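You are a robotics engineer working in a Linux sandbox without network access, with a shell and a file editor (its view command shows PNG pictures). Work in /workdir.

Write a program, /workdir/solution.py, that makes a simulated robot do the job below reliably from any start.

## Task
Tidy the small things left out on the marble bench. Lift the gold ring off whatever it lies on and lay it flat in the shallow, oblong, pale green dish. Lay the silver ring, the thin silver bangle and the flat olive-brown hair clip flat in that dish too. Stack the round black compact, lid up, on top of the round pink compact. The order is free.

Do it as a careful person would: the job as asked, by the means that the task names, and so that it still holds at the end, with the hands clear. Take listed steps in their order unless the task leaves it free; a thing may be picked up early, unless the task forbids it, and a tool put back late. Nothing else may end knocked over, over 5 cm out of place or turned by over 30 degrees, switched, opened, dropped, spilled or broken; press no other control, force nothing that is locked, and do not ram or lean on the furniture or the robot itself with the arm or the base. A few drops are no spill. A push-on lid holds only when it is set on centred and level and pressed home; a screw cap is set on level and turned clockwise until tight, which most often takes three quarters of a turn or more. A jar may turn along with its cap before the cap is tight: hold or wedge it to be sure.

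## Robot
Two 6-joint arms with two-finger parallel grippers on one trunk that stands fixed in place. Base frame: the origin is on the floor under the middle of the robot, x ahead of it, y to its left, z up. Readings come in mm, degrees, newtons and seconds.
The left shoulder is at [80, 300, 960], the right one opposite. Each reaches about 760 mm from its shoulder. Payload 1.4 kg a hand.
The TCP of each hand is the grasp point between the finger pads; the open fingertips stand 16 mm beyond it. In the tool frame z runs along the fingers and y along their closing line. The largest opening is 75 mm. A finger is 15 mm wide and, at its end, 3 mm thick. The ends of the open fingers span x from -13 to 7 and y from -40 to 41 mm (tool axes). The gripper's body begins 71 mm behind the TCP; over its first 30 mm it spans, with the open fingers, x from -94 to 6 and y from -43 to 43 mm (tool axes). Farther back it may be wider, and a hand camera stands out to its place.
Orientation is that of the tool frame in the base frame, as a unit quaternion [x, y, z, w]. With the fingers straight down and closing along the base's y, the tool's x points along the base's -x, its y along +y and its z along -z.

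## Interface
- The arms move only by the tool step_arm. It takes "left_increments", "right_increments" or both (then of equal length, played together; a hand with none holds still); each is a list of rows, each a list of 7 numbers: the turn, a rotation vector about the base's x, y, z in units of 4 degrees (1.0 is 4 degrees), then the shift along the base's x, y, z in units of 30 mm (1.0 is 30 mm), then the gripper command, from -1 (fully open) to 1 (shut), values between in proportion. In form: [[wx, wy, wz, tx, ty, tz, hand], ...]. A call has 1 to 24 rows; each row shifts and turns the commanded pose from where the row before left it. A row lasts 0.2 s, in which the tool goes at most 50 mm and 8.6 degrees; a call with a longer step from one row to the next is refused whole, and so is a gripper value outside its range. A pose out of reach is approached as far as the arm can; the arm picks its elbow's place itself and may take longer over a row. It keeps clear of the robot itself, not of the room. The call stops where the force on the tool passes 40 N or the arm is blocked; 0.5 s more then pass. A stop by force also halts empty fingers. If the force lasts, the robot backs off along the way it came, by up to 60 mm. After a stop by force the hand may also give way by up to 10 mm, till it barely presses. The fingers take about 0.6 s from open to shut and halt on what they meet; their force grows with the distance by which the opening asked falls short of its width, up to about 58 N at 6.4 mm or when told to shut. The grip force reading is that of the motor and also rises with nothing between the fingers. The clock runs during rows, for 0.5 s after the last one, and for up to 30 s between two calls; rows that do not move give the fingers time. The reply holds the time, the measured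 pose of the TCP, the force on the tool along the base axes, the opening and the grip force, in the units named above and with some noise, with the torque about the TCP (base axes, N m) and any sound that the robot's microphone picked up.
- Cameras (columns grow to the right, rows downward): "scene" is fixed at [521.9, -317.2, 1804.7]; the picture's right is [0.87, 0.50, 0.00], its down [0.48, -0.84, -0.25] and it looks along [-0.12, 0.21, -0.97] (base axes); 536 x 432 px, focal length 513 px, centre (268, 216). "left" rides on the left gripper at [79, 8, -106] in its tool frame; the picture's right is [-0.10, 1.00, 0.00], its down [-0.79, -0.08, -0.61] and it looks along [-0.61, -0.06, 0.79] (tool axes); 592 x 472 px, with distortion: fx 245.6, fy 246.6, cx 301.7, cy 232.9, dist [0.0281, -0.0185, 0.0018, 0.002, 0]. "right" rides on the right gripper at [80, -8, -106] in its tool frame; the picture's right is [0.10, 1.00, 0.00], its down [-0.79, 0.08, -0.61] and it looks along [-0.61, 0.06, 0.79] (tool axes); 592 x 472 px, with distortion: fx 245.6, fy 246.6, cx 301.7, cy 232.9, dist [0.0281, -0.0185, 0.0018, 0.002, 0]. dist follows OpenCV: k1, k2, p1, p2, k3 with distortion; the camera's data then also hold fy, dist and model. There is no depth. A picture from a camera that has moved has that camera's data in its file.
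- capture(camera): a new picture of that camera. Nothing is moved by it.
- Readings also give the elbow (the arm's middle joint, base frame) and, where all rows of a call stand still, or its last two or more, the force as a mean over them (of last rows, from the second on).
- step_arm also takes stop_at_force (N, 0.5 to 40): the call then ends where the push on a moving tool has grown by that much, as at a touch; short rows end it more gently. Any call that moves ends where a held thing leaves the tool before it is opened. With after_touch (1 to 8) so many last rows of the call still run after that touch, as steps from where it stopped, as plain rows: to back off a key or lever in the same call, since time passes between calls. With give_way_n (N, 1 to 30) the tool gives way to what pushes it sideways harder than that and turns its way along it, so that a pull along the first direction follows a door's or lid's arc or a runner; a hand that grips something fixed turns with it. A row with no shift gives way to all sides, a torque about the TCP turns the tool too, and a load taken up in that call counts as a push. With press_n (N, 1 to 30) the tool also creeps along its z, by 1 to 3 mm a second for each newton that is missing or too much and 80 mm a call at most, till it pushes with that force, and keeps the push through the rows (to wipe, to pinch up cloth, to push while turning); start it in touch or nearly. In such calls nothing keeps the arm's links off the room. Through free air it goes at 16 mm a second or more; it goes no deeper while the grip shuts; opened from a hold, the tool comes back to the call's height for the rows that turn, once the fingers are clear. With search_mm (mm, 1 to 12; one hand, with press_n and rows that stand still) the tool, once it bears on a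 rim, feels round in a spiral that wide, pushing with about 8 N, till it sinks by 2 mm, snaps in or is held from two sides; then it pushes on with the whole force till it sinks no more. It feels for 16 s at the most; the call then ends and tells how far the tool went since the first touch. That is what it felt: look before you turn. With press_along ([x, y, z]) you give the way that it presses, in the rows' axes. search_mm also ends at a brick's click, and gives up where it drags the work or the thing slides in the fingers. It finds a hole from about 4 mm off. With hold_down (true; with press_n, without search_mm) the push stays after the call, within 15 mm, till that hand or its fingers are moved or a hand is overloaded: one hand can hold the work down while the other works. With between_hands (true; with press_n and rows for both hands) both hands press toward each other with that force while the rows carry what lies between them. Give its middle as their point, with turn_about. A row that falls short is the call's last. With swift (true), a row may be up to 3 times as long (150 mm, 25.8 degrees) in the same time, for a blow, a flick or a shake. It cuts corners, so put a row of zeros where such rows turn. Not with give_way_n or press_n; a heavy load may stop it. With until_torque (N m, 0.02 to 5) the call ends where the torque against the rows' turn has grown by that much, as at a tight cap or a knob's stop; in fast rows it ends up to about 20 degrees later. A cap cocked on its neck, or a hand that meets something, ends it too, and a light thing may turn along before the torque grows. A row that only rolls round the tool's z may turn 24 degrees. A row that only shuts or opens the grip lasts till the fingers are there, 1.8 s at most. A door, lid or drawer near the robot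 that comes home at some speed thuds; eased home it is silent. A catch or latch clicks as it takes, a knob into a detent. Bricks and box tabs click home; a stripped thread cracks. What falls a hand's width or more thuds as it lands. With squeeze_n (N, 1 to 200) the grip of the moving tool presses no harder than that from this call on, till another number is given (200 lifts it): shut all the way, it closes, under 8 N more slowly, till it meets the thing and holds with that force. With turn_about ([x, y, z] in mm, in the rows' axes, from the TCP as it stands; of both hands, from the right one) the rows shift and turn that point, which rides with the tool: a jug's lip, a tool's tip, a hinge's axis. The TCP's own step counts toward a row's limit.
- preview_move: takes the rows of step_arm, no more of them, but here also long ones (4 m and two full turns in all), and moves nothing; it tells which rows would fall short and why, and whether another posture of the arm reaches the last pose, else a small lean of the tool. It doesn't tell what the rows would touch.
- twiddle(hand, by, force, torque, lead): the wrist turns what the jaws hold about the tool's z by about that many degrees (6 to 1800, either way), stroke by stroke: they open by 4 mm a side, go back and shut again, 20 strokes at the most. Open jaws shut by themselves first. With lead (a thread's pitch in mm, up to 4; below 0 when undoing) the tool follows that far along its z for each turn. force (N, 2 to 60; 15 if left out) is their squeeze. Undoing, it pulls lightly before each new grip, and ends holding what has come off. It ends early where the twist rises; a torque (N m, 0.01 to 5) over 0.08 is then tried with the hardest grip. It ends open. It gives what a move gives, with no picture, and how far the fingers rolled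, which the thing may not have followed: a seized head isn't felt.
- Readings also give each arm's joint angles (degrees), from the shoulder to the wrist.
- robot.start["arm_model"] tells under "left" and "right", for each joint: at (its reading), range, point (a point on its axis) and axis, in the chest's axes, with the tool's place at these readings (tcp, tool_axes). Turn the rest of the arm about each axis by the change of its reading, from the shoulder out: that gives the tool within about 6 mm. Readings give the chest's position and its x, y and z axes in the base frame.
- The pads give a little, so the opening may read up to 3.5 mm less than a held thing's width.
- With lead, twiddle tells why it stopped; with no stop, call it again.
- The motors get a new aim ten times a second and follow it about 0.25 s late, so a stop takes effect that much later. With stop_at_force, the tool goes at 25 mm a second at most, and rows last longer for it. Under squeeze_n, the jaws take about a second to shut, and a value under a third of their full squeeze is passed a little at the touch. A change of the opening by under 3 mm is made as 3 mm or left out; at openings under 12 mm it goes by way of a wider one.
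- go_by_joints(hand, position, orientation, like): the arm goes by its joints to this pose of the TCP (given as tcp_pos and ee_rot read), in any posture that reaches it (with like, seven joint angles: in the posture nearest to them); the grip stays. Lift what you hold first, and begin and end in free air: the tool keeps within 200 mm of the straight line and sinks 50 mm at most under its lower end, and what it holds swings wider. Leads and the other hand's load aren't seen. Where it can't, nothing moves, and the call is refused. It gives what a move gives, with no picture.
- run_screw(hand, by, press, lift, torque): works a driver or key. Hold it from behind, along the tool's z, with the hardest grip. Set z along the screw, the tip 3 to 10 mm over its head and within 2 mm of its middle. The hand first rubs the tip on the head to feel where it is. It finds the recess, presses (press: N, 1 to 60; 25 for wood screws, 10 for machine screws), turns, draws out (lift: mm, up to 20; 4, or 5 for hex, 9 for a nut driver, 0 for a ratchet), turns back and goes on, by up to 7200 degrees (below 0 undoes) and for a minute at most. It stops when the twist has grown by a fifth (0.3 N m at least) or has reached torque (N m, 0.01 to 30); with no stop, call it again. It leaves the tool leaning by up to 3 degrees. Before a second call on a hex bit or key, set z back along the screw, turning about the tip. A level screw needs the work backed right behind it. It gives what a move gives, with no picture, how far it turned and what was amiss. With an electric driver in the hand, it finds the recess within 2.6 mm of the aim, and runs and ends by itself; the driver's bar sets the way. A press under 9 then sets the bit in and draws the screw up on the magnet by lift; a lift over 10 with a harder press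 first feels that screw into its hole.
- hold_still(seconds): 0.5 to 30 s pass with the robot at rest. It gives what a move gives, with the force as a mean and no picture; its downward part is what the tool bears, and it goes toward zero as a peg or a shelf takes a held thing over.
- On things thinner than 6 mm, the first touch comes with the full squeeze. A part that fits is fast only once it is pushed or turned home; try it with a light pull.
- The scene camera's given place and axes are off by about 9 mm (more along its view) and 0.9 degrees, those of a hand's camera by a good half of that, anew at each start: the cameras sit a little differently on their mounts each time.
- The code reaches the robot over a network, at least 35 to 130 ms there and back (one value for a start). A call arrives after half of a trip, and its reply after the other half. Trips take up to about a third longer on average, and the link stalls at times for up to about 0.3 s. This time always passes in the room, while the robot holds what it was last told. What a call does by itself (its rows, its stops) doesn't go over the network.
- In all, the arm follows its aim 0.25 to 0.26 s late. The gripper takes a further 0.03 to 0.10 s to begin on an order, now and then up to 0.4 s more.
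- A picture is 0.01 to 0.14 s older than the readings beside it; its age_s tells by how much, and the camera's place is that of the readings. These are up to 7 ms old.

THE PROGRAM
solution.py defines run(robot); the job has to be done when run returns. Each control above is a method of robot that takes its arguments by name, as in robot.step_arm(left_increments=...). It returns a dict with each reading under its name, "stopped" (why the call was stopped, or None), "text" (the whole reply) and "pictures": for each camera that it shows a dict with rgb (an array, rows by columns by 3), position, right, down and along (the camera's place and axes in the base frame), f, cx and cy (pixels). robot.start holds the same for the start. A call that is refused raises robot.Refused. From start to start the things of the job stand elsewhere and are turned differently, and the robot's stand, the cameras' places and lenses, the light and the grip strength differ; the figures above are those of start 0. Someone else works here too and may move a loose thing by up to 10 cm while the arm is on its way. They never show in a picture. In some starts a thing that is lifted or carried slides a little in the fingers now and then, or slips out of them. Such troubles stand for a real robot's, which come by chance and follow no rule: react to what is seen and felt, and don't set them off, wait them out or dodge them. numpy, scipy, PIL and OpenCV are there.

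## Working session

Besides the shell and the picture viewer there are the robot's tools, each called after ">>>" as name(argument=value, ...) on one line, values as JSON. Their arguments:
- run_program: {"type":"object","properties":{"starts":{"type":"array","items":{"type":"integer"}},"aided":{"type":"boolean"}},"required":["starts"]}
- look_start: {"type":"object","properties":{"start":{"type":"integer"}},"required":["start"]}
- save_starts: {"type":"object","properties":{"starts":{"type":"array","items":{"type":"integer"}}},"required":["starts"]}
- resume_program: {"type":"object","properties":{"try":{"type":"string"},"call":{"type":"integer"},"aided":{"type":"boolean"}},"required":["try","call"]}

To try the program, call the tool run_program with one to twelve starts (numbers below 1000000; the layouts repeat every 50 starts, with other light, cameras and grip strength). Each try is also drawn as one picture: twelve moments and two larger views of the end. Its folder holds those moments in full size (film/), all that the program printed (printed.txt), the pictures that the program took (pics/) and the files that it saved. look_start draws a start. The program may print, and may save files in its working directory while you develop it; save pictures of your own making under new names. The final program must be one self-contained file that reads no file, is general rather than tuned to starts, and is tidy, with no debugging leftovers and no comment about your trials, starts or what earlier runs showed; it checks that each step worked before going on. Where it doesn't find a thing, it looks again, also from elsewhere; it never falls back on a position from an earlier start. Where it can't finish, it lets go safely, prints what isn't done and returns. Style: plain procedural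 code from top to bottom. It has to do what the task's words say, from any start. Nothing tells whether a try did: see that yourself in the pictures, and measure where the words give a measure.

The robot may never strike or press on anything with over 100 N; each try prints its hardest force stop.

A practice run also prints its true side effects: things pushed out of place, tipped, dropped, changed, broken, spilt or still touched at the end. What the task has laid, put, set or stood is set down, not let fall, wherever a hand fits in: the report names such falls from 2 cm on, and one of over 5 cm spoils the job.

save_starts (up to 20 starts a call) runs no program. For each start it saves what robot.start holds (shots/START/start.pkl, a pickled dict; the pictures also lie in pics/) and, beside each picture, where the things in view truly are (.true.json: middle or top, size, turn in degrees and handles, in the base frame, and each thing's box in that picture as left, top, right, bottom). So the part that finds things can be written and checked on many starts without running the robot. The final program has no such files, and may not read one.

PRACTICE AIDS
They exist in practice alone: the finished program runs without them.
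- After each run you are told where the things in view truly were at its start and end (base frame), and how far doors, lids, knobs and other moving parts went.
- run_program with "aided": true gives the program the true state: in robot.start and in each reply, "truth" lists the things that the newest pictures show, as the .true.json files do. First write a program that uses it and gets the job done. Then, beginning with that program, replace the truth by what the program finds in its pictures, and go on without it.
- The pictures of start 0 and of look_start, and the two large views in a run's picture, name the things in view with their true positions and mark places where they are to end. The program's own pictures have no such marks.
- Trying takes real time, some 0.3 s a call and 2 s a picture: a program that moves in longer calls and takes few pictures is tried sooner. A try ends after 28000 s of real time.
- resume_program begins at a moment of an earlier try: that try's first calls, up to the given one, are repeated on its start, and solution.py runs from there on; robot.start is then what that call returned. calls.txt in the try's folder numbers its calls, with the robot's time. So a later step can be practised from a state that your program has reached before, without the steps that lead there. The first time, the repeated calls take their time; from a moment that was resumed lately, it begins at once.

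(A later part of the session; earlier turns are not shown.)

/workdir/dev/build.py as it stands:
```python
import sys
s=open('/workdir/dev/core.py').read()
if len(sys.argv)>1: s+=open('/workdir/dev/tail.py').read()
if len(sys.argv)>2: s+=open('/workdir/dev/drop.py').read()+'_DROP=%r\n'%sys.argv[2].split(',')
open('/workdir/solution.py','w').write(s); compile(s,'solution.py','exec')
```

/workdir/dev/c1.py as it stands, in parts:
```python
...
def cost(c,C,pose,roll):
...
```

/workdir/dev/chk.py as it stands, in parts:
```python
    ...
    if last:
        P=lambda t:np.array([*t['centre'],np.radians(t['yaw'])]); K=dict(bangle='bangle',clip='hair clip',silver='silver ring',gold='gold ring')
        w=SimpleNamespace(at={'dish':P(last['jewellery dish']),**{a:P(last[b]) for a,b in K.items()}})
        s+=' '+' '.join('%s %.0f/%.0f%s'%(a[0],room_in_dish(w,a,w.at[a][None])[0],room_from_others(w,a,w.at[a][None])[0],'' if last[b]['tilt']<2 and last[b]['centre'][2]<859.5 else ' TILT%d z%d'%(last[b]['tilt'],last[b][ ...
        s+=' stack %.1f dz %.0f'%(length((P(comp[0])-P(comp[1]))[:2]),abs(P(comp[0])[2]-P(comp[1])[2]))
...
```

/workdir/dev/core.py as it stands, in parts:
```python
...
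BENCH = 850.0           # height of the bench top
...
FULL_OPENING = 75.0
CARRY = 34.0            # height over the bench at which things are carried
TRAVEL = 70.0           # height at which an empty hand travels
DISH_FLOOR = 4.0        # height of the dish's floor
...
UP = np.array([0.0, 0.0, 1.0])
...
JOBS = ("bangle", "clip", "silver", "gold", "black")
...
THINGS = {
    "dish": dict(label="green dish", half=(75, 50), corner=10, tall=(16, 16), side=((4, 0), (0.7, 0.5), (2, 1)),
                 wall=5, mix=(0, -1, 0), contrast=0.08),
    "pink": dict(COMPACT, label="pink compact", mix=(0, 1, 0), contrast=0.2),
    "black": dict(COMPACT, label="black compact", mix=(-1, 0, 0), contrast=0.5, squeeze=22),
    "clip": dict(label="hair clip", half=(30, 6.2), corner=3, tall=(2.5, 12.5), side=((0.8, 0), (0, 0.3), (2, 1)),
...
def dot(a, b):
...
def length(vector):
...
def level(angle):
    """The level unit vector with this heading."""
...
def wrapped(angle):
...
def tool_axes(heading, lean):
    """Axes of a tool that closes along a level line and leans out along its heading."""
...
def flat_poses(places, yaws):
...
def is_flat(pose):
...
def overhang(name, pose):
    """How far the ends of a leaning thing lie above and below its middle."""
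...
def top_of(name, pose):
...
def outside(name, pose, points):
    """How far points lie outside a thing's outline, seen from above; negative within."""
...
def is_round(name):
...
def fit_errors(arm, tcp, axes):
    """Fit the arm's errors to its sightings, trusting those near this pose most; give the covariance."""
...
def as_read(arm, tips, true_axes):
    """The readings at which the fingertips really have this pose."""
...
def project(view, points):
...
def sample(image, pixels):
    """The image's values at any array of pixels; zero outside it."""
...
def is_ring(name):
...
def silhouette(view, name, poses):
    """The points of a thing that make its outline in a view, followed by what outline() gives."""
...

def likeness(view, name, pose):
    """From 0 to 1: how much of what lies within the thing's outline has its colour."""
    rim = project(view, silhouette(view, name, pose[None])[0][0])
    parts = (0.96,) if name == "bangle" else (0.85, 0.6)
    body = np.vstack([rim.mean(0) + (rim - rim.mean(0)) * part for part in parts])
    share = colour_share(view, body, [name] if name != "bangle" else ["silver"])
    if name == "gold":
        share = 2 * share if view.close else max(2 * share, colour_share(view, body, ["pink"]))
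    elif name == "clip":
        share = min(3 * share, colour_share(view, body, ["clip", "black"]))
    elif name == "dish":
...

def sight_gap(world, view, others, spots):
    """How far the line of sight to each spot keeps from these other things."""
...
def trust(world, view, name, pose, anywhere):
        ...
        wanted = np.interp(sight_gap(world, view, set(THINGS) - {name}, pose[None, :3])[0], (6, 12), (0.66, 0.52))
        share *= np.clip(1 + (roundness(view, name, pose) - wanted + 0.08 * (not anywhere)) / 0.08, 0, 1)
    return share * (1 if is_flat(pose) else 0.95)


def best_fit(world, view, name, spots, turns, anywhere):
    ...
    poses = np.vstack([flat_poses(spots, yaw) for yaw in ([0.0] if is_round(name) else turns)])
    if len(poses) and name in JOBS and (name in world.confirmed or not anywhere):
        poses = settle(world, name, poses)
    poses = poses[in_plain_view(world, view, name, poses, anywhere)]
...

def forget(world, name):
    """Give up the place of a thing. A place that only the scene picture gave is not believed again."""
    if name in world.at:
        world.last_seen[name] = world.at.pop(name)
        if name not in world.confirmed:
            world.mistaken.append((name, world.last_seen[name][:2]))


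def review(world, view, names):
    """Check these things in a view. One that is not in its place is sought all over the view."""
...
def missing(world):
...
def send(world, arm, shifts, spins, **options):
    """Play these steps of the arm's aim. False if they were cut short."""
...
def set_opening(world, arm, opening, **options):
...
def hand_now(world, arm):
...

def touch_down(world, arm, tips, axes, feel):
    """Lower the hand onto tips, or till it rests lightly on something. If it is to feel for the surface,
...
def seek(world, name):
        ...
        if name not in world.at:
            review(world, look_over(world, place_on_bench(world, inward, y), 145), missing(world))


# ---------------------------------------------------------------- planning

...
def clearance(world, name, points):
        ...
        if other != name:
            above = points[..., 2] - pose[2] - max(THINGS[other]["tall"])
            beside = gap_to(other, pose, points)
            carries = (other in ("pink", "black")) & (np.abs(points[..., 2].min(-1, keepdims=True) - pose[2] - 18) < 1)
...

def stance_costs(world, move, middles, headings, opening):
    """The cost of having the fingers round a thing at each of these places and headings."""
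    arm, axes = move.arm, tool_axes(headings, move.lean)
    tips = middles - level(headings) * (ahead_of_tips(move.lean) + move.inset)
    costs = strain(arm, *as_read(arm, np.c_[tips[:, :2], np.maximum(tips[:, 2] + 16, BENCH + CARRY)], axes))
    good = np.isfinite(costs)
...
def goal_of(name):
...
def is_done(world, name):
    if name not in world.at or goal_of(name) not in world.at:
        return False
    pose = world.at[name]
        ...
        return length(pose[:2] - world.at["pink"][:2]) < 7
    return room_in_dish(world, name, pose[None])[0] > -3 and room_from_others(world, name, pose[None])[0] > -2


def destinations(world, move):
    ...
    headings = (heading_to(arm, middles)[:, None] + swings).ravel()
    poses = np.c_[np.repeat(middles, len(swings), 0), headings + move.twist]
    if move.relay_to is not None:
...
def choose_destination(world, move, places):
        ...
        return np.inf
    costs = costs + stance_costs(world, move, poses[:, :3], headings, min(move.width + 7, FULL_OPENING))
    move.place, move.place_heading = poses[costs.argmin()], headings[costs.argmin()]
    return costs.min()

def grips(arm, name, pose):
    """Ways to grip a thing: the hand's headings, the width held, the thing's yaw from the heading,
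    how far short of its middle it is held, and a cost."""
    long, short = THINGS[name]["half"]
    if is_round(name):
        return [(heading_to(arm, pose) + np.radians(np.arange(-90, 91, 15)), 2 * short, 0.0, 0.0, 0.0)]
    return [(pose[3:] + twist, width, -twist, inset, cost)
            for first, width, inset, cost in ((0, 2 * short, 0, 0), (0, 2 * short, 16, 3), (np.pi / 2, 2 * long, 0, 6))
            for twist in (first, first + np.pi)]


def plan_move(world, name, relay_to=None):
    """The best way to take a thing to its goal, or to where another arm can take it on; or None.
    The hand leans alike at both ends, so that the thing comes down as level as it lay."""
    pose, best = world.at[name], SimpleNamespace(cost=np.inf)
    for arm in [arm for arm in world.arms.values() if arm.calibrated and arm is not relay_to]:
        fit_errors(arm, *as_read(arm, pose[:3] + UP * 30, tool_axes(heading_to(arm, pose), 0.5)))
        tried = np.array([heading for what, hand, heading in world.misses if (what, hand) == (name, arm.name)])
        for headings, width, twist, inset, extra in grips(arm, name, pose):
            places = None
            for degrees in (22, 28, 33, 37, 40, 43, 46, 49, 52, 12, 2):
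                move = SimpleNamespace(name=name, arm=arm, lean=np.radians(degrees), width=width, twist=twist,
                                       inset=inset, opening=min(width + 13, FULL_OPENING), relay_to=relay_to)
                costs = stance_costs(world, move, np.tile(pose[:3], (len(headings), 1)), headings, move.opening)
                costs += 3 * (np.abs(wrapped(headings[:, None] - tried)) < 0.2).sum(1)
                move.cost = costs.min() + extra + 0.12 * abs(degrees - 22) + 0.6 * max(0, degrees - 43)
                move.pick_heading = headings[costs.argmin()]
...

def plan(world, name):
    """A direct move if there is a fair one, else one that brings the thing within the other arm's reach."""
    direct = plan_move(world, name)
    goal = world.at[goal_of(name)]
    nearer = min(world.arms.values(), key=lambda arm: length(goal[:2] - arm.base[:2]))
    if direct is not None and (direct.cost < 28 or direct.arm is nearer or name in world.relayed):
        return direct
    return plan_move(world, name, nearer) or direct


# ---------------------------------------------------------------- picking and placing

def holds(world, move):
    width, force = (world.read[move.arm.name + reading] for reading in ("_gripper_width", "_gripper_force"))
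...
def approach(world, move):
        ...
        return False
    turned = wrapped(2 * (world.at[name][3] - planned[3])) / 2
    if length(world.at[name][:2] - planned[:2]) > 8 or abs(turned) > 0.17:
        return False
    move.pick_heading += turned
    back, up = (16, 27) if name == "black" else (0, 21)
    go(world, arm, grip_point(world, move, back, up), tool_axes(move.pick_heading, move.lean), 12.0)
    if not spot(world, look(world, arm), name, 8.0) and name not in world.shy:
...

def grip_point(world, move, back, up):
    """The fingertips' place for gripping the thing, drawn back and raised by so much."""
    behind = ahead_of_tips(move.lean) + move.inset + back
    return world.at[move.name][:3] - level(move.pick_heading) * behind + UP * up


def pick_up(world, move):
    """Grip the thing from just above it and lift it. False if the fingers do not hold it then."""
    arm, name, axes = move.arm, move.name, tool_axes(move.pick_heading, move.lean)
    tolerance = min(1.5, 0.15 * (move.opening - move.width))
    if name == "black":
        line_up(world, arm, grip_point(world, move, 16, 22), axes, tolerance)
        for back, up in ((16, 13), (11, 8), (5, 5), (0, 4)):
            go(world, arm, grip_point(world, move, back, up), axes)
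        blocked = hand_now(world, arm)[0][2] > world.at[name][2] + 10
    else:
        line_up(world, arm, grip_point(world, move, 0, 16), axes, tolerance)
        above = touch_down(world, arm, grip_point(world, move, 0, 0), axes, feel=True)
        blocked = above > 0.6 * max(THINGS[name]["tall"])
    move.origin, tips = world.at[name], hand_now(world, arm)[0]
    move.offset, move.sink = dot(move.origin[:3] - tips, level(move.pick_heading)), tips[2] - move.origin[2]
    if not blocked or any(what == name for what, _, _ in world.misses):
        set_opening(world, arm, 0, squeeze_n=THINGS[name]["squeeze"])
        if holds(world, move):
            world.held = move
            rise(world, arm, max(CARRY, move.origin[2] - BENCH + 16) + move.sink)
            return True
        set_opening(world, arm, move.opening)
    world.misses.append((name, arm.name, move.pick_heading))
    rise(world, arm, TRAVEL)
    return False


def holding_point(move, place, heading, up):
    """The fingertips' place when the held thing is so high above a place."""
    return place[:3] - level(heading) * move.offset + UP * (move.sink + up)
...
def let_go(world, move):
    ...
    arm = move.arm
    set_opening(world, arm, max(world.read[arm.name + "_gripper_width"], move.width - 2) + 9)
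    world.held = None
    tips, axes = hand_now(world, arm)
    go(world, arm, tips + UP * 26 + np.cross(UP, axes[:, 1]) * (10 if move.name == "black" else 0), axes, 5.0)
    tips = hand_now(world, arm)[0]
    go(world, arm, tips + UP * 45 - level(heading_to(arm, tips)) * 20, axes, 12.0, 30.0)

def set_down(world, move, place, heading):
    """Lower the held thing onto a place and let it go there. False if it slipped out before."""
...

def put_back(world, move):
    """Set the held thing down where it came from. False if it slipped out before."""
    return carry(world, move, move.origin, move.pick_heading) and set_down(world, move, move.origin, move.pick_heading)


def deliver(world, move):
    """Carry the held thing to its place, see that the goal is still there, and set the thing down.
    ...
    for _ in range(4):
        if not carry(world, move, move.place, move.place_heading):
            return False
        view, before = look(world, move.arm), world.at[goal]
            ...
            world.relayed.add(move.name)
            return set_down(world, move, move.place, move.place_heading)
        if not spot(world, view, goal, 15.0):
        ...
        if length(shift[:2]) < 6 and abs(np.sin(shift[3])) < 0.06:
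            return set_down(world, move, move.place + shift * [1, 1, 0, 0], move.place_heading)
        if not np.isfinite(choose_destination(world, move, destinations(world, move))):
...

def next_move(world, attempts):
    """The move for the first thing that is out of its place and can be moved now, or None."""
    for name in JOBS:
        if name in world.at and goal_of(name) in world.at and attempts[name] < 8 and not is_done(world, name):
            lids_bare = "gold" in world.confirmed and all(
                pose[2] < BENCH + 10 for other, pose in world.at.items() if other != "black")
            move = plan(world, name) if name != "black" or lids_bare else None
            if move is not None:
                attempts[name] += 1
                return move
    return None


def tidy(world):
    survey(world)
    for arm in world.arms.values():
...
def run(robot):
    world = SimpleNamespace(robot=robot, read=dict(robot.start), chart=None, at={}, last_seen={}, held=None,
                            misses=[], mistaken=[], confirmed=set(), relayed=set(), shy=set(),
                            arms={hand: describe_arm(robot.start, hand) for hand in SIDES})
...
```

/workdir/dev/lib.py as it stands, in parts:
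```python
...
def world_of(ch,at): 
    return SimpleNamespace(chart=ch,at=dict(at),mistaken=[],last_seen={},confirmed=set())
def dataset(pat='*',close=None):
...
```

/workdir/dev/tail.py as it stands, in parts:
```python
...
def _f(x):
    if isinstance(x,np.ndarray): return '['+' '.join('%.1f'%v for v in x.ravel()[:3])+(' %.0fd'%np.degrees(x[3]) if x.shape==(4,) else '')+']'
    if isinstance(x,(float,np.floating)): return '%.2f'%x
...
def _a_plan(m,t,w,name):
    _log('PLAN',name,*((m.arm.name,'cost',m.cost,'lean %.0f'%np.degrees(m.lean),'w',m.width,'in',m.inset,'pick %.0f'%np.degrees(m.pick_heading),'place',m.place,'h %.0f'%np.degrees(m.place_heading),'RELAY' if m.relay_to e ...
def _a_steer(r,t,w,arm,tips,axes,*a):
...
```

```bash
cd /workdir/dev; cat > p.py <<'E'
from ed import *
# --- gates for rings in odd poses
rep('''def sight_gap(''','''def sheen(view, name, pose):
    """From 0 to 1: how clearly a ring shows its own metal, which sets it apart from the clip and the dish."""
    tones = sample(view.tones, body_pixels(view, name, pose, (0.8, 0.65, 0.5, 0.35, 0.2)))
    _, red, yellow = np.percentile(tones, 88, axis=0)
    return np.clip((yellow - 0.58) / 0.15 if name == "gold" else (red + 0.14) / 0.08, 0, 1)


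def sight_gap(''')
rep('''def likeness(view, name, pose):
    """From 0 to 1: how much of what lies within the thing's outline has its colour."""
    rim = project(view, silhouette(view, name, pose[None])[0][0])
    parts = (0.96,) if name == "bangle" else (0.85, 0.6)
    body = np.vstack([rim.mean(0) + (rim - rim.mean(0)) * part for part in parts])
''','''def body_pixels(view, name, pose, sizes):
    """Pixels on a thing's outline, shrunk to each of these shares of its size."""
    rim = project(view, silhouette(view, name, pose[None])[0][0])
    return np.vstack([rim.mean(0) + (rim - rim.mean(0)) * size for size in sizes])


def likeness(view, name, pose):
    """From 0 to 1: how much of what lies within the thing's outline has its colour."""
    body = body_pixels(view, name, pose, (0.96,) if name == "bangle" else (0.85, 0.6))
''')
rep('''0.08 * (not anywhere)) / 0.08, 0, 1)
''','''0.08 * (not anywhere)) / 0.08, 0, 1)
        if not is_flat(pose) or BENCH + DISH_FLOOR + 1 < pose[2] < BENCH + 17:
            share *= sheen(view, name, pose)
''')
rep('''    if len(poses) and name in JOBS and (name in world.confirmed or not anywhere):
''','''    if len(poses) and name in JOBS and (name in world.awry or not anywhere):
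''')
rep('''        world.last_seen[name] = world.at.pop(name)
        if name not in world.confirmed:
            world.mistaken.append((name, world.last_seen[name][:2]))
''','''        world.last_seen[name] = world.at.pop(name)
        if name not in world.confirmed:
            world.mistaken.append((name, world.last_seen[name][:2]))
        elif not is_ring(name):
            world.awry.add(name)
''')
rep('''    """Give up the place of a thing. A place that only the scene picture gave is not believed again."""''',
'''    """Give up the place of a thing. A place that only the scene picture gave is not believed again.
    A thing that did lie there may now lie awry; for a ring, that is tried only once a search has failed."""''')
rep('''            review(world, look_over(world, place_on_bench(world, inward, y), 145), missing(world))
''','''            review(world, look_over(world, place_on_bench(world, inward, y), 145), missing(world))
    if name not in world.at:
        world.awry.add(name)
''')
# --- planning
rep('''            above = points[..., 2] - pose[2] - max(THINGS[other]["tall"])
''','''            above = points[..., 2] - top_of(other, pose)
''')
rep('''def stance_costs(world, move, middles, headings, opening):
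    """The cost of having the fingers round a thing at each of these places and headings."""
    arm, axes = move.arm, tool_axes(headings, move.lean)
    tips = middles - level(headings) * (ahead_of_tips(move.lean) + move.inset)
''','''def stance_costs(world, move, middles, headings, lean, opening):
    """The cost of having the fingers round a thing at each of these places and headings."""
    arm, axes = move.arm, tool_axes(headings, lean)
    tips = middles - level(headings) * (ahead_of_tips(lean) + move.inset)
''')
rep('''    if name not in world.at or goal_of(name) not in world.at:
        return False''','''    if name not in world.at or goal_of(name) not in world.at or not is_flat(world.at[name]):
        return False''')
rep('''    return room_in_dish(world, name, pose[None])[0] > -3 and room_from_others(world, name, pose[None])[0] > -2
''','''    return (pose[2] < BENCH + DISH_FLOOR + 2 and room_in_dish(world, name, pose[None])[0] > -3
            and room_from_others(world, name, pose[None])[0] > -2)
''')
rep("poses = np.c_[np.repeat(middles, len(swings), 0), headings + move.twist]","poses = flat_poses(np.repeat(middles, len(swings), 0), headings + move.twist)")
rep('''        if name == "clip":
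            costs += 6''','''        if name == "clip" and not move.topple:
            costs += 6''')
rep('''    costs = costs + stance_costs(world, move, poses[:, :3], headings, min(move.width + 7, FULL_OPENING))
''','''    opening = min(move.width + 7, FULL_OPENING)
    costs = costs + stance_costs(world, move, poses[:, :3], headings, move.lean + move.topple, opening)
''')
fn('grips','''
def grips(arm, name, pose):
    """Ways to grip a thing, each with the hand's headings and a cost. Twist is the thing's yaw from the heading,
    inset how far short of its middle it is held, and topple the change of lean that lays it over from its edge."""
    long, short = THINGS[name]["half"]

    def grip(headings, width, twist=0.0, inset=0.0, topple=0.0, cost=0.0):
        return SimpleNamespace(headings=headings, width=width, twist=twist, inset=inset, topple=topple, cost=cost,
                               opening=min(max(width, 12) + 13, FULL_OPENING))

    if is_round(name):
        return [grip(heading_to(arm, pose) + np.radians(np.arange(-90, 91, 15 if is_flat(pose) else 5)), 2 * short)]
    ways = []
    for twist in (0, np.pi):
        ways.append(grip(pose[3:4] - twist, 8.0 if pose[6] else 2 * short, twist, cost=25 * (pose[6] != 0)))
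        if is_flat(pose):
            ways.append(grip(pose[3:4] - twist, 2 * short, twist, inset=16, cost=3))
    for twist in (-np.pi / 2, np.pi / 2):
        ways.append(grip(pose[3:4] - twist, 2 * long, twist, topple=0.8 * np.sin(pose[6]) * np.sin(twist), cost=6))
    return ways


def askew(pose, headings, width):
    """How far below a leaning thing's middle the lower finger has to take it, at these headings."""
    return np.abs(level(headings + np.pi / 2)[..., :2] @ pose[4:6]) * width / 2
''')
fn('plan_move','''
def plan_move(world, name, arms, relay_to=None):
    """The best way for one of these arms to take a thing to its goal, or to a free place on the bench
    where another is to take it on; or None. The hand leans alike at both ends, unless it topples the thing."""
    pose, best = world.at[name], SimpleNamespace(cost=np.inf)
    for arm in arms:
        fit_errors(arm, *as_read(arm, pose[:3] + UP * 30, tool_axes(heading_to(arm, pose), 0.5)))
        tried = np.array([heading for what, hand, heading in world.misses if (what, hand) == (name, arm.name)])
        for grip in grips(arm, name, pose):
            places, lower = None, askew(pose, grip.headings, grip.width)
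            for degrees in (22, 28, 33, 37, 40, 43, 46, 49, 52, 12, 2):
                move = SimpleNamespace(**vars(grip), name=name, arm=arm, lean=np.radians(degrees), relay_to=relay_to)
                if not -0.06 < move.lean + move.topple < 0.92:
                    continue
                costs = stance_costs(world, move, pose[:3] - UP * lower[:, None], grip.headings, move.lean, grip.opening)
                costs += 2.5 * lower + 3 * (np.abs(wrapped(grip.headings[:, None] - tried)) < 0.2).sum(1)
                move.cost += costs.min() + 0.12 * abs(degrees - 22) + 0.6 * max(0, degrees - 43)
                move.pick_heading = grip.headings[costs.argmin()]
                if move.cost < best.cost:
                    places = places or destinations(world, move)
                    move.cost += choose_destination(world, move, places)
                    best = move if move.cost < best.cost else best
    return best if np.isfinite(best.cost) else None
''')
fn('plan','''
def plan(world, name):
    """A direct move if there is a fair one, else one that brings the thing within the other arm's reach.
    A thing that leans or stands on its edge is first laid flat on the bench."""
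    arms, goal = [arm for arm in world.arms.values() if arm.calibrated], world.at[goal_of(name)]
    nearer = min(arms, key=lambda arm: length(goal[:2] - arm.base[:2]))
    if not is_flat(world.at[name]):
        return plan_move(world, name, arms, nearer)
    direct = plan_move(world, name, arms)
    if direct is not None and (direct.cost < 28 or direct.arm is nearer or name in world.relayed):
        return direct
    return plan_move(world, name, [arm for arm in arms if arm is not nearer], nearer) or direct
''')
# --- picking
fn('holds','''
def held_width(world, arm):
    """The width of what the fingers grip; zero if they are empty."""
    width, force = (world.read[arm.name + reading] for reading in ("_gripper_width", "_gripper_force"))
    return width if force > 3 and width > 2.5 else 0.0
''')
rep('''    turned = wrapped(2 * (world.at[name][3] - planned[3])) / 2
    if length(world.at[name][:2] - planned[:2]) > 8 or abs(turned) > 0.17:
        return False
    move.pick_heading += turned
    back, up = (16, 27) if name == "black" else (0, 21)
''','''    change = world.at[name] - planned
    turned = wrapped(change[3] if move.topple else 2 * change[3]) / (1 if move.topple else 2)
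    if length(change[:2]) > 8 or abs(turned) > 0.17 or length(change[4:]) > 0.16:
        return False
    move.pick_heading += turned
    back, up = (16, 27) if name == "black" else (0, 21 + overhang(name, planned) / 2)
''')
rep('''        forget(world, name)
        return False
    return True


def grip_point''','''        forget(world, name)
        return False
    return True


def grip_point''')
fn('grip_point','''
def grip_point(world, move, back, up):
    """The fingertips' place for gripping the thing, drawn back and raised by so much."""
    pose, behind = world.at[move.name], ahead_of_tips(move.lean) + move.inset + back
    return pose[:3] - level(move.pick_heading) * behind + UP * (up - askew(pose, move.pick_heading, move.width))
''')
fn('pick_up','''
def pick_up(world, move):
    """Grip the thing from just above it and lift it. False if the fingers do not hold it then."""
    arm, name, axes = move.arm, move.name, tool_axes(move.pick_heading, move.lean)
    move.origin, tolerance = world.at[name], min(1.5, 0.15 * (move.opening - move.width))
    move.overhang = overhang(name, move.origin)
    if name == "black":
        line_up(world, arm, grip_point(world, move, 16, 22), axes, tolerance)
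        for back, up in ((16, 13), (11, 8), (5, 5), (0, 4)):
            go(world, arm, grip_point(world, move, back, up), axes)
        blocked = hand_now(world, arm)[0][2] > move.origin[2] + 10
    else:
        line_up(world, arm, grip_point(world, move, 0, 16), axes, tolerance)
        above = touch_down(world, arm, grip_point(world, move, 0, 0), axes, 2 if move.overhang else 12)
        blocked = above > 0.6 * max(THINGS[name]["tall"])
    tips = hand_now(world, arm)[0]
    move.offset, move.sink = dot(move.origin[:3] - tips, level(move.pick_heading)), tips[2] - move.origin[2]
    if not blocked or any(what == name for what, _, _ in world.misses):
        set_opening(world, arm, 0, squeeze_n=THINGS[name]["squeeze"])
        if max(move.width - (7 if move.width < 30 else 10), 0) < held_width(world, arm) < move.width + 4:
            world.held = move
            rise(world, arm, max(CARRY, move.origin[2] - BENCH + 16) + move.sink + move.overhang)
            return True
        set_opening(world, arm, move.opening)
    world.misses.append((name, arm.name, move.pick_heading))
    world.fallen.discard(name)
    rise(world, arm, TRAVEL)
    return False
''')
fn('touch_down','''
def touch_down(world, arm, tips, axes, beyond):
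    """Lower the hand till it rests lightly on something, but at most so far beyond tips.
    Gives by how much it stays above them."""
    height, pressed = hand_now(world, arm)[0][2], 0.0
    for _ in range(14):
        above = height - tips[2]
        step = np.clip(0.55 * above, min(above + beyond, 3.5), 9)
        if above + beyond < 1 or not go(world, arm, np.array([*tips[:2], height - step]), axes):
            break
        sunk = height - hand_now(world, arm)[0][2]
        height, pressed = height - sunk, pressed + step - sunk if sunk < 0.5 * step else 0.0
        if pressed > (2.5 if above - sunk < 2.5 else 5 if above - sunk < 5 else 10):
            send(world, arm, UP[None] * min(pressed, 12), np.zeros((1, 3)))
            break
    return hand_now(world, arm)[0][2] - tips[2]
''')
fn('carry','''
def carry(world, move, place, axes):
    """Take the held thing to above a place, as low as clears what lies on the way. False if it slipped out."""
    arm, name = move.arm, move.name
    tips, start_axes = hand_now(world, arm)
    way = route(world, arm, tips, holding_point(move, place, axes, 0), ["dish"] * (name == "black"))
    tops = [top_of(other, pose) for other, pose in world.at.items()
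            if other != name and outside(other, pose, way).min() < 45]
    way[:, 2] = max([BENCH + CARRY, *(top + 12 for top in tops)]) + move.sink + move.overhang
    if tips[2] < way[0, 2] - 4 and held_width(world, arm):
        go(world, arm, way[0], start_axes, 7.0)
    arrived = held_width(world, arm) and follow(world, arm, way, axes, 14.0)
    if not arrived and held_width(world, arm):
        rise(world, arm, way[0, 2] - BENCH)
        go(world, arm, way[-1], axes, 7.0)
    world.at[name] = np.r_[hand_now(world, arm)[0] - holding_point(move, 0 * UP, axes, 0), place[3:]]
    return held_width(world, arm) > 0
''')
fn('holding_point','''
def holding_point(move, place, axes, up):
    """The fingertips' place, with the hand along these axes, when the held thing is so high above a place."""
    return place[:3] + np.cross(UP, axes[:, 1]) * move.offset + UP * (move.sink + up)
''')
rep('''    set_opening(world, arm, max(world.read[arm.name + "_gripper_width"], move.width - 2) + 9)
''','''    set_opening(world, arm, max(held_width(world, arm), move.width - 2, 10) + 9)
''')
fn('set_down','''
def set_down(world, move, place, axes):
    """Lower the held thing onto a place and let it go there. False if it slipped out before."""
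    arm = move.arm
    above = hand_now(world, arm)[0][2] - holding_point(move, place, axes, 0)[2]
    line_up(world, arm, holding_point(move, place, axes, np.clip(above - 4, 12, 26)), axes, 1.3)
    touch_down(world, arm, holding_point(move, place, axes, 0), axes, 0)
    held = held_width(world, arm) > 0
    world.at[move.name] = np.r_[(hand_now(world, arm)[0] - holding_point(move, 0 * UP, axes, 0))[:2], place[2:]]
    if held:
        world.fallen.discard(move.name)
        let_go(world, move)
    return held
''')
fn('put_back','''
def put_back(world, move):
    """Set the held thing down where it came from. False if it slipped out before."""
    axes = tool_axes(move.pick_heading, move.lean)
    return carry(world, move, move.origin, axes) and set_down(world, move, move.origin, axes)
''')
rep('''        if not carry(world, move, move.place, move.place_heading):
''','''        axes = tool_axes(move.place_heading, move.lean + move.topple)
        if not carry(world, move, move.place, axes):
''')
rep("            return set_down(world, move, move.place, move.place_heading)","            return set_down(world, move, move.place, axes)")
rep("return set_down(world, move, move.place + shift * [1, 1, 0, 0], move.place_heading)","return set_down(world, move, np.r_[move.place[:2] + shift[:2], move.place[2:]], axes)")
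rep('''        world.held = None
        forget(world, name)
''','''        world.held = None
        world.fallen.add(name)
        forget(world, name)
''')
fn('next_move','''
def next_move(world, attempts):
    """The move for the first thing that is out of its place and can be moved now, or None.
    A thing that fell into its place is laid down anew, if that is easily done."""
    for name in JOBS:
        done = is_done(world, name)
        if name in world.at and goal_of(name) in world.at and attempts[name] < 10 and (name in world.fallen or not done):
            lids_bare = "gold" in world.confirmed and all(
                pose[2] < BENCH + 16 for other, pose in world.at.items() if other != "black")
            move = plan(world, name) if name != "black" or lids_bare else None
            if move is not None and (move.cost < 25 or not done):
                attempts[name] += 1
                return move
    return None
''')
rep("misses=[], mistaken=[], confirmed=set(), relayed=set(), shy=set(),","misses=[], mistaken=[], confirmed=set(), relayed=set(), shy=set(), awry=set(), fallen=set(),")
save()
E
python3 p.py; grep -n "holds(" core.py
python3 - <<'E'
s=open('/workdir/dev/tail.py').read()
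s=s.replace("(' %.0fd'%np.degrees(x[3]) if x.shape==(4,) else '')","(' %.0fd'%np.degrees(x[3])+('' if is_flat(x) else ' RISE %.2f,%.2f ROLL %.0f'%(x[4],x[5],np.degrees(x[6]))) if x.shape==(7,) else '')")
s=s.replace("'RELAY' if m.relay_to else ''","'RELAY' if m.relay_to else '','TOPPLE %.1f'%m.topple if m.topple else ''")
open('/workdir/dev/tail.py','w').write(s)
s=open('/workdir/dev/lib.py').read()
s=s.replace("confirmed=set())","confirmed=set(),awry=set())"); open('/workdir/dev/lib.py','w').write(s)
s=open('/workdir/dev/chk.py').read()
s=s.replace("np.radians(t['yaw'])])","np.radians(t['yaw']),0,0,0])").replace("last[b]['tilt']<2","last[b]['tilt']%178<3"); open('/workdir/dev/chk.py','w').write(s)
E
cd ..; python3 dev/build.py dev; cat dev/sum.sh
```

```text
#!/bin/bash
# short trace: dev/sum.sh RUN
grep -E 'PLAN|PICK|PUT|SEEK|INSPECT|APPROACH|!!|SURVEY|None|tips (left|right)|Trace|Error' runs/$1/trace.txt | sed -E 's/^ *[0-9.]+ //; s/cpu [0-9.]+//; s/ +/ /g; s/\.[0-9]+//g' | cut -c1-110
```

>>> run_program(starts=[12], aided=true)

```text
start 12: the program ran to its end; ended at 278 s after 175 calls; force stops 0; side effects: none; picture: runs/018_start12/film.png
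truly, at the start (base frame, mm): gold ring middle [450.0, 30.0, 871.0], turned -90.0 degrees; jewellery dish top [565.0, -30.0, 854.0], turned -90.0 degrees; silver ring middle [568.0, -139.0, 853.0], turned -116.0 degrees; bangle middle [537.0, -317.0, 854.0], turned -30.0 degrees; hair clip middle [452.0, 233.0, 854.0], turned -92.0 degrees; powder compact middle [454.0, 134.0, 855.0], turned 66.0 degrees; powder compact middle [450.0, 30.0, 855.0], turned -90.0 degrees; hair clip jaw middle [452.0, 230.0, 857.0], turned to -0.0 degrees (shut 0.0, open 28.0); compact lid middle [454.0, 134.0, 865.0], turned to -0.0 degrees (shut 0.0, open 115.0); compact lid middle [450.0, 30.0, 865.0], turned to -0.0 degrees (shut 0.0, open 115.0); jewellery dish middle [565.0, -30.0, 858.0], turned -90.0 degrees; Sunday lid middle [497.0, 596.0, 876.0], turned to -0.0 degrees (shut 0.0, open 120.0); travel bottle cap middle [710.0, 280.0, 968.0], turned -80.0 degrees; Saturday lid middle [497.0, 631.0, 876.0], turned to -0.0 degrees (shut 0.0, open 120.0); travel bottle middle [710.0, 280.0, 911.0], turned -80.0 degrees; Friday lid middle [497.0, 665.0, 876.0], turned to -0.0 degrees (shut 0.0, open 120.0)
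truly, at the end (base frame, mm): gold ring middle [590.0, -11.0, 857.0], turned -94.0 degrees; jewellery dish top [565.0, -30.0, 854.0], turned -90.0 degrees; silver ring middle [559.0, -58.0, 857.0], turned -108.0 degrees; bangle middle [560.0, -54.0, 858.0], turned 15.0 degrees; hair clip middle [563.0, 17.0, 858.0], turned 0.0 degrees; powder compact middle [453.0, 28.0, 873.0], turned 54.0 degrees; powder compact middle [452.0, 30.0, 855.0], turned -90.0 degrees; weekly pill organiser middle [500.0, 700.0, 862.0], turned -90.0 degrees
truly, parts that move: hair clip jaw turns from 0 (shut) to 28 (open) degrees: -0 at the start, -0 to -0 on the way, -0 at the end; compact lid turns from 0 (shut) to 115 (open) degrees: -0 at the start, -0 to -0 on the way, -0 at the end; compact lid turns from 0 (shut) to 115 (open) degrees: -0 at the start, -0 to -0 on the way, -0 at the end; Sunday lid turns from 0 (shut) to 120 (open) degrees: -0 at the start, -0 to -0 on the way, -0 at the end; Saturday lid turns from 0 (shut) to 120 (open) degrees: -0 at the start, -0 to -0 on the way, -0 at the end; Friday lid turns from 0 (shut) to 120 (open) degrees: -0 at the start, -0 to -0 on the way, -0 at the end; Thursday lid turns from 0 (shut) to 120 (open) degrees: -0 at the start, -0 to -0 on the way, -0 at the end; Wednesday lid turns from 0 (shut) to 120 (open) degrees: -0 at the start, -0 to -0 on the way, -0 at the end
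All five things are in their places.
```

```bash
cd /workdir; grep -E 'PLAN|PICK|PUT|SEEK|!!|find clip|carry| T\[' runs/018_start12/trace.txt | cut -c1-150 | sed -n 4,48p
```

```text
 57.0 c31       T[536, -318, 889] y-30 tilt0
 62.5 c33   carry True w 63.60 T[559, -66, 888] y15 tilt1
 78.0 c44 PUT bangle True
 78.0 c44       T[560, -54, 858] y15 tilt0
 79.1 c46 PLAN clip left cost 8.74 lean 40 w 12.40 in 0.00 pick 268 place [547.3 22.5 854.0 0d] h 0   cpu 0.51
 94.3 c52   find clip v9 [443.4 233.7 850.0 268d] (0.96,1.00,1.00) d [-0.2 -0.8]
 97.8 c55   find clip v10 [444.2 236.3 850.0 268d] (0.70,1.00,0.97) d [0.9 2.6]
109.7 c63 PICK clip True 12.30 z 36.37
109.7 c63       T[454, 233, 889] y-92 tilt0
115.5 c65   carry True w 12.00 T[562, 21, 888] y0 tilt2
134.6 c79 PUT clip True
134.6 c79       T[563, 17, 858] y0 tilt0
135.6 c81   find clip v12 [551.7 21.9 854.0 -1d] (0.98,1.00,1.00) d [2.9 0.2]
135.6 c81 PLAN silver right cost 1.84 lean 37 w 23.00 in 0.00 pick 19 place [546.6 -51.3 854.0 27d] h 27   cpu 0.10
164.5 c98 PICK silver True 21.60 z 35.26
164.5 c98       T[566, -139, 887] y-116 tilt1
166.7 c99   carry True w 21.60 T[559, -59, 893] y-108 tilt0
180.7 c109 PUT silver True
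180.7 c109       T[559, -58, 857] y-108 tilt0
181.7 c111 PLAN gold right cost 9.22 lean 43 w 22 in 0.00 pick 41 place [577.9 -7.8 854.0 38d] h 38   cpu 0.22
200.2 c125 PICK gold True 21.00 z 28.84
200.2 c125       T[449, 30, 880] y-91 tilt1
205.9 c128   carry True w 21.00 T[590, -10, 888] y-94 tilt0
220.2 c138 PUT gold True
220.2 c138       T[590, -11, 857] y-94 tilt0
221.2 c140 PLAN black left cost 0.00 lean 22 w 70 in 0.00 pick -23 place [440.7 35.8 868.0 -35d] h -35   cpu 0.04
250.1 c156 PICK black True 69.30 z 35.83
250.1 c156       T[454, 135, 888] y66 tilt0 T[452, 30, 855] y-90 tilt0
252.7 c157   carry True w 69.30 T[449, 33, 892] y54 tilt0 T[452, 30, 855] y-90 tilt0
264.8 c166 PUT black True
264.8 c166       T[453, 28, 873] y54 tilt0 T[452, 30, 855] y-90 tilt0
269.3 c171   find clip v25 [551.1 22.1 854.0 -1d] (0.98,1.00,1.00) d [-0.6 0.3]
```

```bash
cd /workdir; python3 dev/build.py dev bangle,clip,black; cat > dev/ev.sh <<'E'
#!/bin/bash
# events of a run: dev/ev.sh RUN
grep -E 'PLAN|PICK \w+ False|PUT \w+ False|SEEK|APPROACH|!! [^s]|!! stop|INSPECT|Trace|Error|line [0-9]' runs/$1/trace.txt | sed -E 's/^ *[0-9.]+ //; s/cpu [0-9.]+//; s/ +/ /g; s/([0-9]{2})\.[0-9]+/\1/g; s/ in 0.00//; s/the held thing left.*/slip/; s/stopped in row//' | cut -c1-130
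E
chmod +x dev/ev.sh
```

```text
(no output)
```

>>> run_program(starts=[9,5,1], aided=true)

```text
start 9: the program ran to its end; ended at 434 s after 298 calls; force stops 0; side effects: none; picture: runs/019_start9/film.png
truly, at the start (base frame, mm): gold ring middle [400.0, -20.0, 871.0], turned -90.0 degrees; jewellery dish top [515.0, -80.0, 854.0], turned -90.0 degrees; silver ring middle [398.0, -280.0, 853.0], turned 124.0 degrees; bangle middle [410.0, -136.0, 854.0], turned 95.0 degrees; hair clip middle [389.0, 145.0, 854.0], turned -164.0 degrees; powder compact middle [537.0, 127.0, 855.0], turned -5.0 degrees; powder compact middle [400.0, -20.0, 855.0], turned -90.0 degrees; hair clip jaw middle [386.0, 144.0, 857.0], turned to -0.0 degrees (shut 0.0, open 28.0); compact lid middle [400.0, -20.0, 865.0], turned to -0.0 degrees (shut 0.0, open 115.0); jewellery dish middle [515.0, -80.0, 858.0], turned -90.0 degrees; compact lid middle [537.0, 127.0, 865.0], turned to -0.0 degrees (shut 0.0, open 115.0); mixing cup middle [650.0, 120.0, 885.0], turned -90.0 degrees; travel bottle cap middle [660.0, 230.0, 968.0], turned -80.0 degrees; sponge middle [670.0, -310.0, 866.0]; travel bottle middle [660.0, 230.0, 911.0], turned -80.0 degrees
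truly, at the end (base frame, mm): gold ring middle [536.0, -55.0, 857.0], turned -58.0 degrees; jewellery dish top [516.0, -80.0, 854.0], turned -90.0 degrees; silver ring middle [520.0, -109.0, 857.0], turned 144.0 degrees; bangle middle [519.0, -107.0, 858.0], turned 102.0 degrees; hair clip middle [523.0, -29.0, 858.0], turned -168.0 degrees; powder compact middle [400.0, -17.0, 873.0], turned -38.0 degrees; powder compact middle [403.0, -18.0, 855.0], turned -90.0 degrees
truly, parts that move: hair clip jaw turns from 0 (shut) to 28 (open) degrees: -0 at the start, -0 to -0 on the way, -0 at the end; compact lid turns from 0 (shut) to 115 (open) degrees: -0 at the start, -0 to -0 on the way, -0 at the end; compact lid turns from 0 (shut) to 115 (open) degrees: -0 at the start, -0 to -0 on the way, -0 at the end; Sunday lid turns from 0 (shut) to 120 (open) degrees: -0 at the start, -0 to -0 on the way, -0 at the end; Saturday lid turns from 0 (shut) to 120 (open) degrees: -0 at the start, -0 to -0 on the way, -0 at the end; hand wash bottle pump slides from 0 (shut) to 12 (open) mm: -0 at the start, -0 to -0 on the way, -0 at the end; compact lid turns from 0 (shut) to 115 (open) degrees: -0 at the start, -0 to -0 on the way, -0 at the end; electric toothbrush button slides from 0 (shut) to 2 (open) mm: -0 at the start, -0 to -0 on the way, -0 at the end
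All five things are in their places.

start 5: the program ran to its end; ended at 512 s after 339 calls; force stops 0; side effects: none; picture: runs/019_start5/film.png
truly, at the start (base frame, mm): gold ring middle [450.0, 30.0, 871.0], turned -90.0 degrees; jewellery dish top [565.0, -30.0, 854.0], turned -90.0 degrees; silver ring middle [451.0, -58.0, 853.0], turned -93.0 degrees; bangle middle [523.0, -317.0, 854.0], turned -127.0 degrees; hair clip middle [553.0, 135.0, 854.0], turned 85.0 degrees; powder compact middle [441.0, 248.0, 855.0], turned -67.0 degrees; powder compact middle [450.0, 30.0, 855.0], turned -90.0 degrees; compact lid middle [450.0, 30.0, 865.0], turned to -0.0 degrees (shut 0.0, open 115.0); compact lid middle [441.0, 248.0, 865.0], turned to -0.0 degrees (shut 0.0, open 115.0); hair clip jaw middle [553.0, 138.0, 857.0], turned to -0.0 degrees (shut 0.0, open 28.0); jewellery dish middle [565.0, -30.0, 858.0], turned -90.0 degrees
truly, at the end (base frame, mm): gold ring middle [592.0, -10.0, 857.0], turned -95.0 degrees; jewellery dish top [567.0, -29.0, 854.0], turned -91.0 degrees; silver ring middle [564.0, -57.0, 857.0], turned -100.0 degrees; bangle middle [562.0, -54.0, 858.0], turned -101.0 degrees; hair clip middle [565.0, 17.0, 858.0], turned 14.0 degrees; powder compact middle [464.0, 20.0, 873.0], turned -40.0 degrees; powder compact middle [465.0, 21.0, 855.0], turned -93.0 degrees
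truly, parts that move: compact lid turns from 0 (shut) to 115 (open) degrees: -0 at the start, -0 to -0 on the way, -0 at the end; compact lid turns from 0 (shut) to 115 (open) degrees: -0 at the start, -0 to -0 on the way, -0 at the end; hair clip jaw turns from 0 (shut) to 28 (open) degrees: -0 at the start, -0 to -0 on the way, -0 at the end; Sunday lid turns from 0 (shut) to 120 (open) degrees: -0 at the start, -0 to -0 on the way, -0 at the end; compact lid turns from 0 (shut) to 115 (open) degrees: -0 at the start, -0 to -0 on the way, -0 at the end; hand wash bottle pump slides from 0 (shut) to 12 (open) mm: -0 at the start, -0 to -0 on the way, -0 at the end; Saturday lid turns from 0 (shut) to 120 (open) degrees: -0 at the start, -0 to -0 on the way, -0 at the end; Friday lid turns from 0 (shut) to 120 (open) degrees: -0 at the start, -0 to -0 on the way, -0 at the end
All five things are in their places.

start 1: the program ran to its end; ended at 540 s after 361 calls; force stops 0; side effects: none; picture: runs/019_start1/film.png
truly, at the start (base frame, mm): gold ring middle [450.0, -20.0, 871.0], turned -90.0 degrees; jewellery dish top [565.0, -80.0, 854.0], turned -90.0 degrees; silver ring middle [497.0, -194.0, 853.0], turned -50.0 degrees; bangle middle [522.0, -302.0, 854.0], turned -133.0 degrees; hair clip middle [561.0, 102.0, 854.0], turned 117.0 degrees; powder compact middle [533.0, 221.0, 855.0], turned -145.0 degrees; powder compact middle [450.0, -20.0, 855.0], turned -90.0 degrees; compact lid middle [450.0, -20.0, 865.0], turned to -0.0 degrees (shut 0.0, open 115.0); compact lid middle [533.0, 221.0, 865.0], turned to -0.0 degrees (shut 0.0, open 115.0); hair clip jaw middle [560.0, 104.0, 857.0], turned to -0.0 degrees (shut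 0.0, open 28.0); jewellery dish middle [565.0, -80.0, 858.0], turned -90.0 degrees
truly, at the end (base frame, mm): gold ring middle [587.0, -62.0, 857.0], turned -71.0 degrees; jewellery dish top [565.0, -80.0, 854.0], turned -90.0 degrees; silver ring middle [564.0, -103.0, 857.0], turned -48.0 degrees; bangle middle [561.0, -103.0, 858.0], turned -17.0 degrees; hair clip middle [559.0, -31.0, 858.0], turned -180.0 degrees; powder compact middle [450.0, -19.0, 873.0], turned 160.0 degrees; powder compact middle [451.0, -20.0, 855.0], turned -90.0 degrees; Sunday lid middle [497.0, 546.0, 876.0], turned to -0.0 degrees (shut 0.0, open 120.0); Saturday lid middle [497.0, 581.0, 876.0], turned to -0.0 degrees (shut 0.0, open 120.0); Friday lid middle [497.0, 615.0, 876.0], turned to -0.0 degrees (shut 0.0, open 120.0); Thursday lid middle [497.0, 650.0, 876.0], turned to -0.0 degrees (shut 0.0, open 120.0); weekly pill organiser middle [500.0, 650.0, 862.0], turned -90.0 degrees
truly, parts that move: compact lid turns from 0 (shut) to 115 (open) degrees: -0 at the start, -0 to -0 on the way, -0 at the end; compact lid turns from 0 (shut) to 115 (open) degrees: -0 at the start, -0 to -0 on the way, -0 at the end; hair clip jaw turns from 0 (shut) to 28 (open) degrees: -0 at the start, -0 to -0 on the way, -0 at the end; compact lid turns from 0 (shut) to 115 (open) degrees: -0 at the start, -0 to -0 on the way, -0 at the end; Sunday lid turns from 0 (shut) to 120 (open) degrees: -0 at the start, -0 to -0 on the way, -0 at the end; Saturday lid turns from 0 (shut) to 120 (open) degrees: -0 at the start, -0 to -0 on the way, -0 at the end; Friday lid turns from 0 (shut) to 120 (open) degrees: -0 at the start, -0 to -0 on the way, -0 at the end; Thursday lid turns from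 0 (shut) to 120 (open) degrees: -0 at the start, -0 to -0 on the way, -0 at the end
All five things are in their places.
```

```bash
cd /workdir; for s in 9 5 1; do echo == $s; dev/ev.sh 019_start$s | grep -v 'PLAN \(silver\|gold\)'; done
```

```text
== 9
c16 PLAN bangle right cost 1.44 lean 22 w 66 pick 21 place [534 -132 854 49d] h 49 
c33 !! DROPPED bangle gap -23 T[488, -117, 866] y116 tilt14
c33 PUT bangle False
c38 SEEK bangle [502 -142 862 0d RISE -0.25,0.00 ROLL 0]
c38 PLAN bangle right cost 48 lean 22 w 66 pick 65 place [414 -220 850 13d] h 13 RELAY 
c68 PLAN bangle right cost 1.44 lean 22 w 66 pick 13 place [536 -132 854 49d] h 49 
c98 PLAN clip right cost 5.43 lean 37 w 12 pick 14 place [528 -57 854 177d] h -3 
c118 !! DROPPED clip gap 3 T[491, 11, 854] y179 tilt170
c118 PUT clip False
c123 SEEK clip [508 -9.8 850 179d]
c123 PLAN clip right cost 12 lean 28 w 12 in 16 pick -1 place [537 -52 854 189d] h 9 
c207 PLAN black left cost 0.72 lean 28 w 70 pick -22 place [415 -42 868 -44d] h -44 
c231 !! DROPPED black gap 20 T[436, 18, 868] y-25 tilt21 T[403, -18, 855] y-90 tilt0
c231 PUT black False
c236 SEEK black [451 -6.2 861 0d RISE -0.21,-0.21 ROLL 0]
c236 PLAN black right cost 34 lean 22 w 70 pick 47 place [414 -220 850 13d] h 13 RELAY 
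c265 PLAN black right cost 0.00 lean 22 w 70 pick 13 place [419 -40 868 36d] h 36 
c297 INSPECT done: ['bangle', 'clip', 'silver', 'gold', 'black'] missing []
== 5
c16 PLAN bangle right cost 3.47 lean 37 w 66 pick -2 place [569 -47 854 35d] h 35 
c36 !! DROPPED bangle gap -7 T[559, -95, 869] y-97 tilt18
c36 PUT bangle False
c43 SEEK bangle [564 -88 863 0d RISE -0.00,-0.30 ROLL 0]
c43 PLAN bangle right cost 54 lean 33 w 66 pick 33 place [450 -220 850 12d] h 12 RELAY 
c49 APPROACH failed bangle
c56 SEEK bangle [564 -88 863 0d RISE -0.00,-0.30 ROLL 0]
c56 PLAN bangle right cost 53 lean 33 w 66 pick 38 place [450 -220 850 12d] h 12 RELAY 
c59 APPROACH failed bangle
c64 SEEK bangle [564 -88 863 0d RISE -0.00,-0.30 ROLL 0]
c64 PLAN bangle right cost 53 lean 33 w 66 pick 38 place [450 -220 850 12d] h 12 RELAY 
c95 PLAN bangle right cost 3.42 lean 37 w 66 pick 11 place [567 -48 854 35d] h 35 
c121 PLAN clip left cost 17 lean 43 w 60 pick 355 place [569 8.4 854 30d] h -60 
c140 !! DROPPED clip gap 17 T[533, 97, 854] y58 tilt0
c140 PUT clip False
c145 SEEK clip [537 104 850 57d]
c145 PLAN clip right cost 11 lean 46 w 12 pick 57 place [566 25 854 15d] h 15 
c232 PLAN black left cost 0.00 lean 22 w 70 pick -7 place [454 35 868 -34d] h -34 
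c241 APPROACH failed black
c246 SEEK black [444 180 850 0d]
c246 PLAN black left cost 0.00 lean 22 w 70 pick -17 place [456 35 868 -34d] h -34 
c264 !! DROPPED black gap 3 T[448, 75, 869] y-82 tilt24 T[451, 30, 855] y-90 tilt0
c264 PUT black False
c269 SEEK black [454 77 861 0d RISE -0.00,-0.35 ROLL 0]
c269 PLAN black left cost 34 lean 22 w 70 pick -89 place [450 212 850 -13d] h -13 RELAY 
c306 PLAN black left cost 0.00 lean 22 w 70 pick -13 place [470 26 868 -34d] h -34 
c338 INSPECT done: ['bangle', 'clip', 'silver', 'gold', 'black'] missing []
== 1
c16 PLAN bangle right cost 3.08 lean 33 w 66 pick 2 place [553 -87 854 41d] h 41 
c36 !! DROPPED bangle gap -15 T[552, -142, 868] y-106 tilt17
c36 PUT bangle False
c41 SEEK bangle [543 -126 863 0d RISE -0.00,-0.30 ROLL 0]
c41 PLAN bangle right cost 52 lean 43 w 66 pick -50 place [426 -220 850 12d] h 12 RELAY 
c72 PLAN bangle right cost 3.08 lean 33 w 66 pick 12 place [553 -87 854 41d] h 41 
c99 PLAN clip left cost 10 lean 43 w 12 pick -61 place [550 -18 854 165d] h -15 
c120 !! DROPPED clip gap 7 T[545, 36, 854] y-169 tilt0
c120 PUT clip False
c125 SEEK clip [535 51 850 191d]
c125 PLAN clip right cost 5.78 lean 43 w 12 pick 11 place [553 -15 854 180d] h -0 
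c146 !!  5 (right hand): slip
c152 PUT clip False
c157 SEEK clip [554 -14 854 180d]
c157 PLAN clip right cost 13 lean 43 w 12 pick 0 place [553 -16 854 180d] h -0 
c163 APPROACH failed clip
c168 SEEK clip [554 -14 854 180d]
c168 PLAN clip right cost 13 lean 43 w 12 pick 0 place [550 -16 854 180d] h 0 
c252 PLAN black left cost 0.72 lean 28 w 70 pick -8 place [442 -5.6 868 -39d] h -39 
c271 !! DROPPED black gap 21 T[467, 28, 867] y-169 tilt21 T[451, -20, 855] y-90 tilt0
c271 PUT black False
c276 SEEK black [458 40 861 0d RISE -0.09,-0.34 ROLL 0]
c276 PLAN black right cost 33 lean 33 w 70 pick 75 place [438 -220 850 12d] h 12 RELAY 
c309 PLAN black right cost 0.00 lean 22 w 70 pick 12 place [443 -5.0 868 38d] h 38 
c323 !!  8 (right hand): slip
c323 PUT black False
c328 SEEK black [434 -162 850 0d]
c328 PLAN black right cost 0.00 lean 22 w 70 pick 20 place [442 -4.7 868 38d] h 38 
c360 INSPECT done: ['bangle', 'clip', 'silver', 'gold', 'black'] missing []
```

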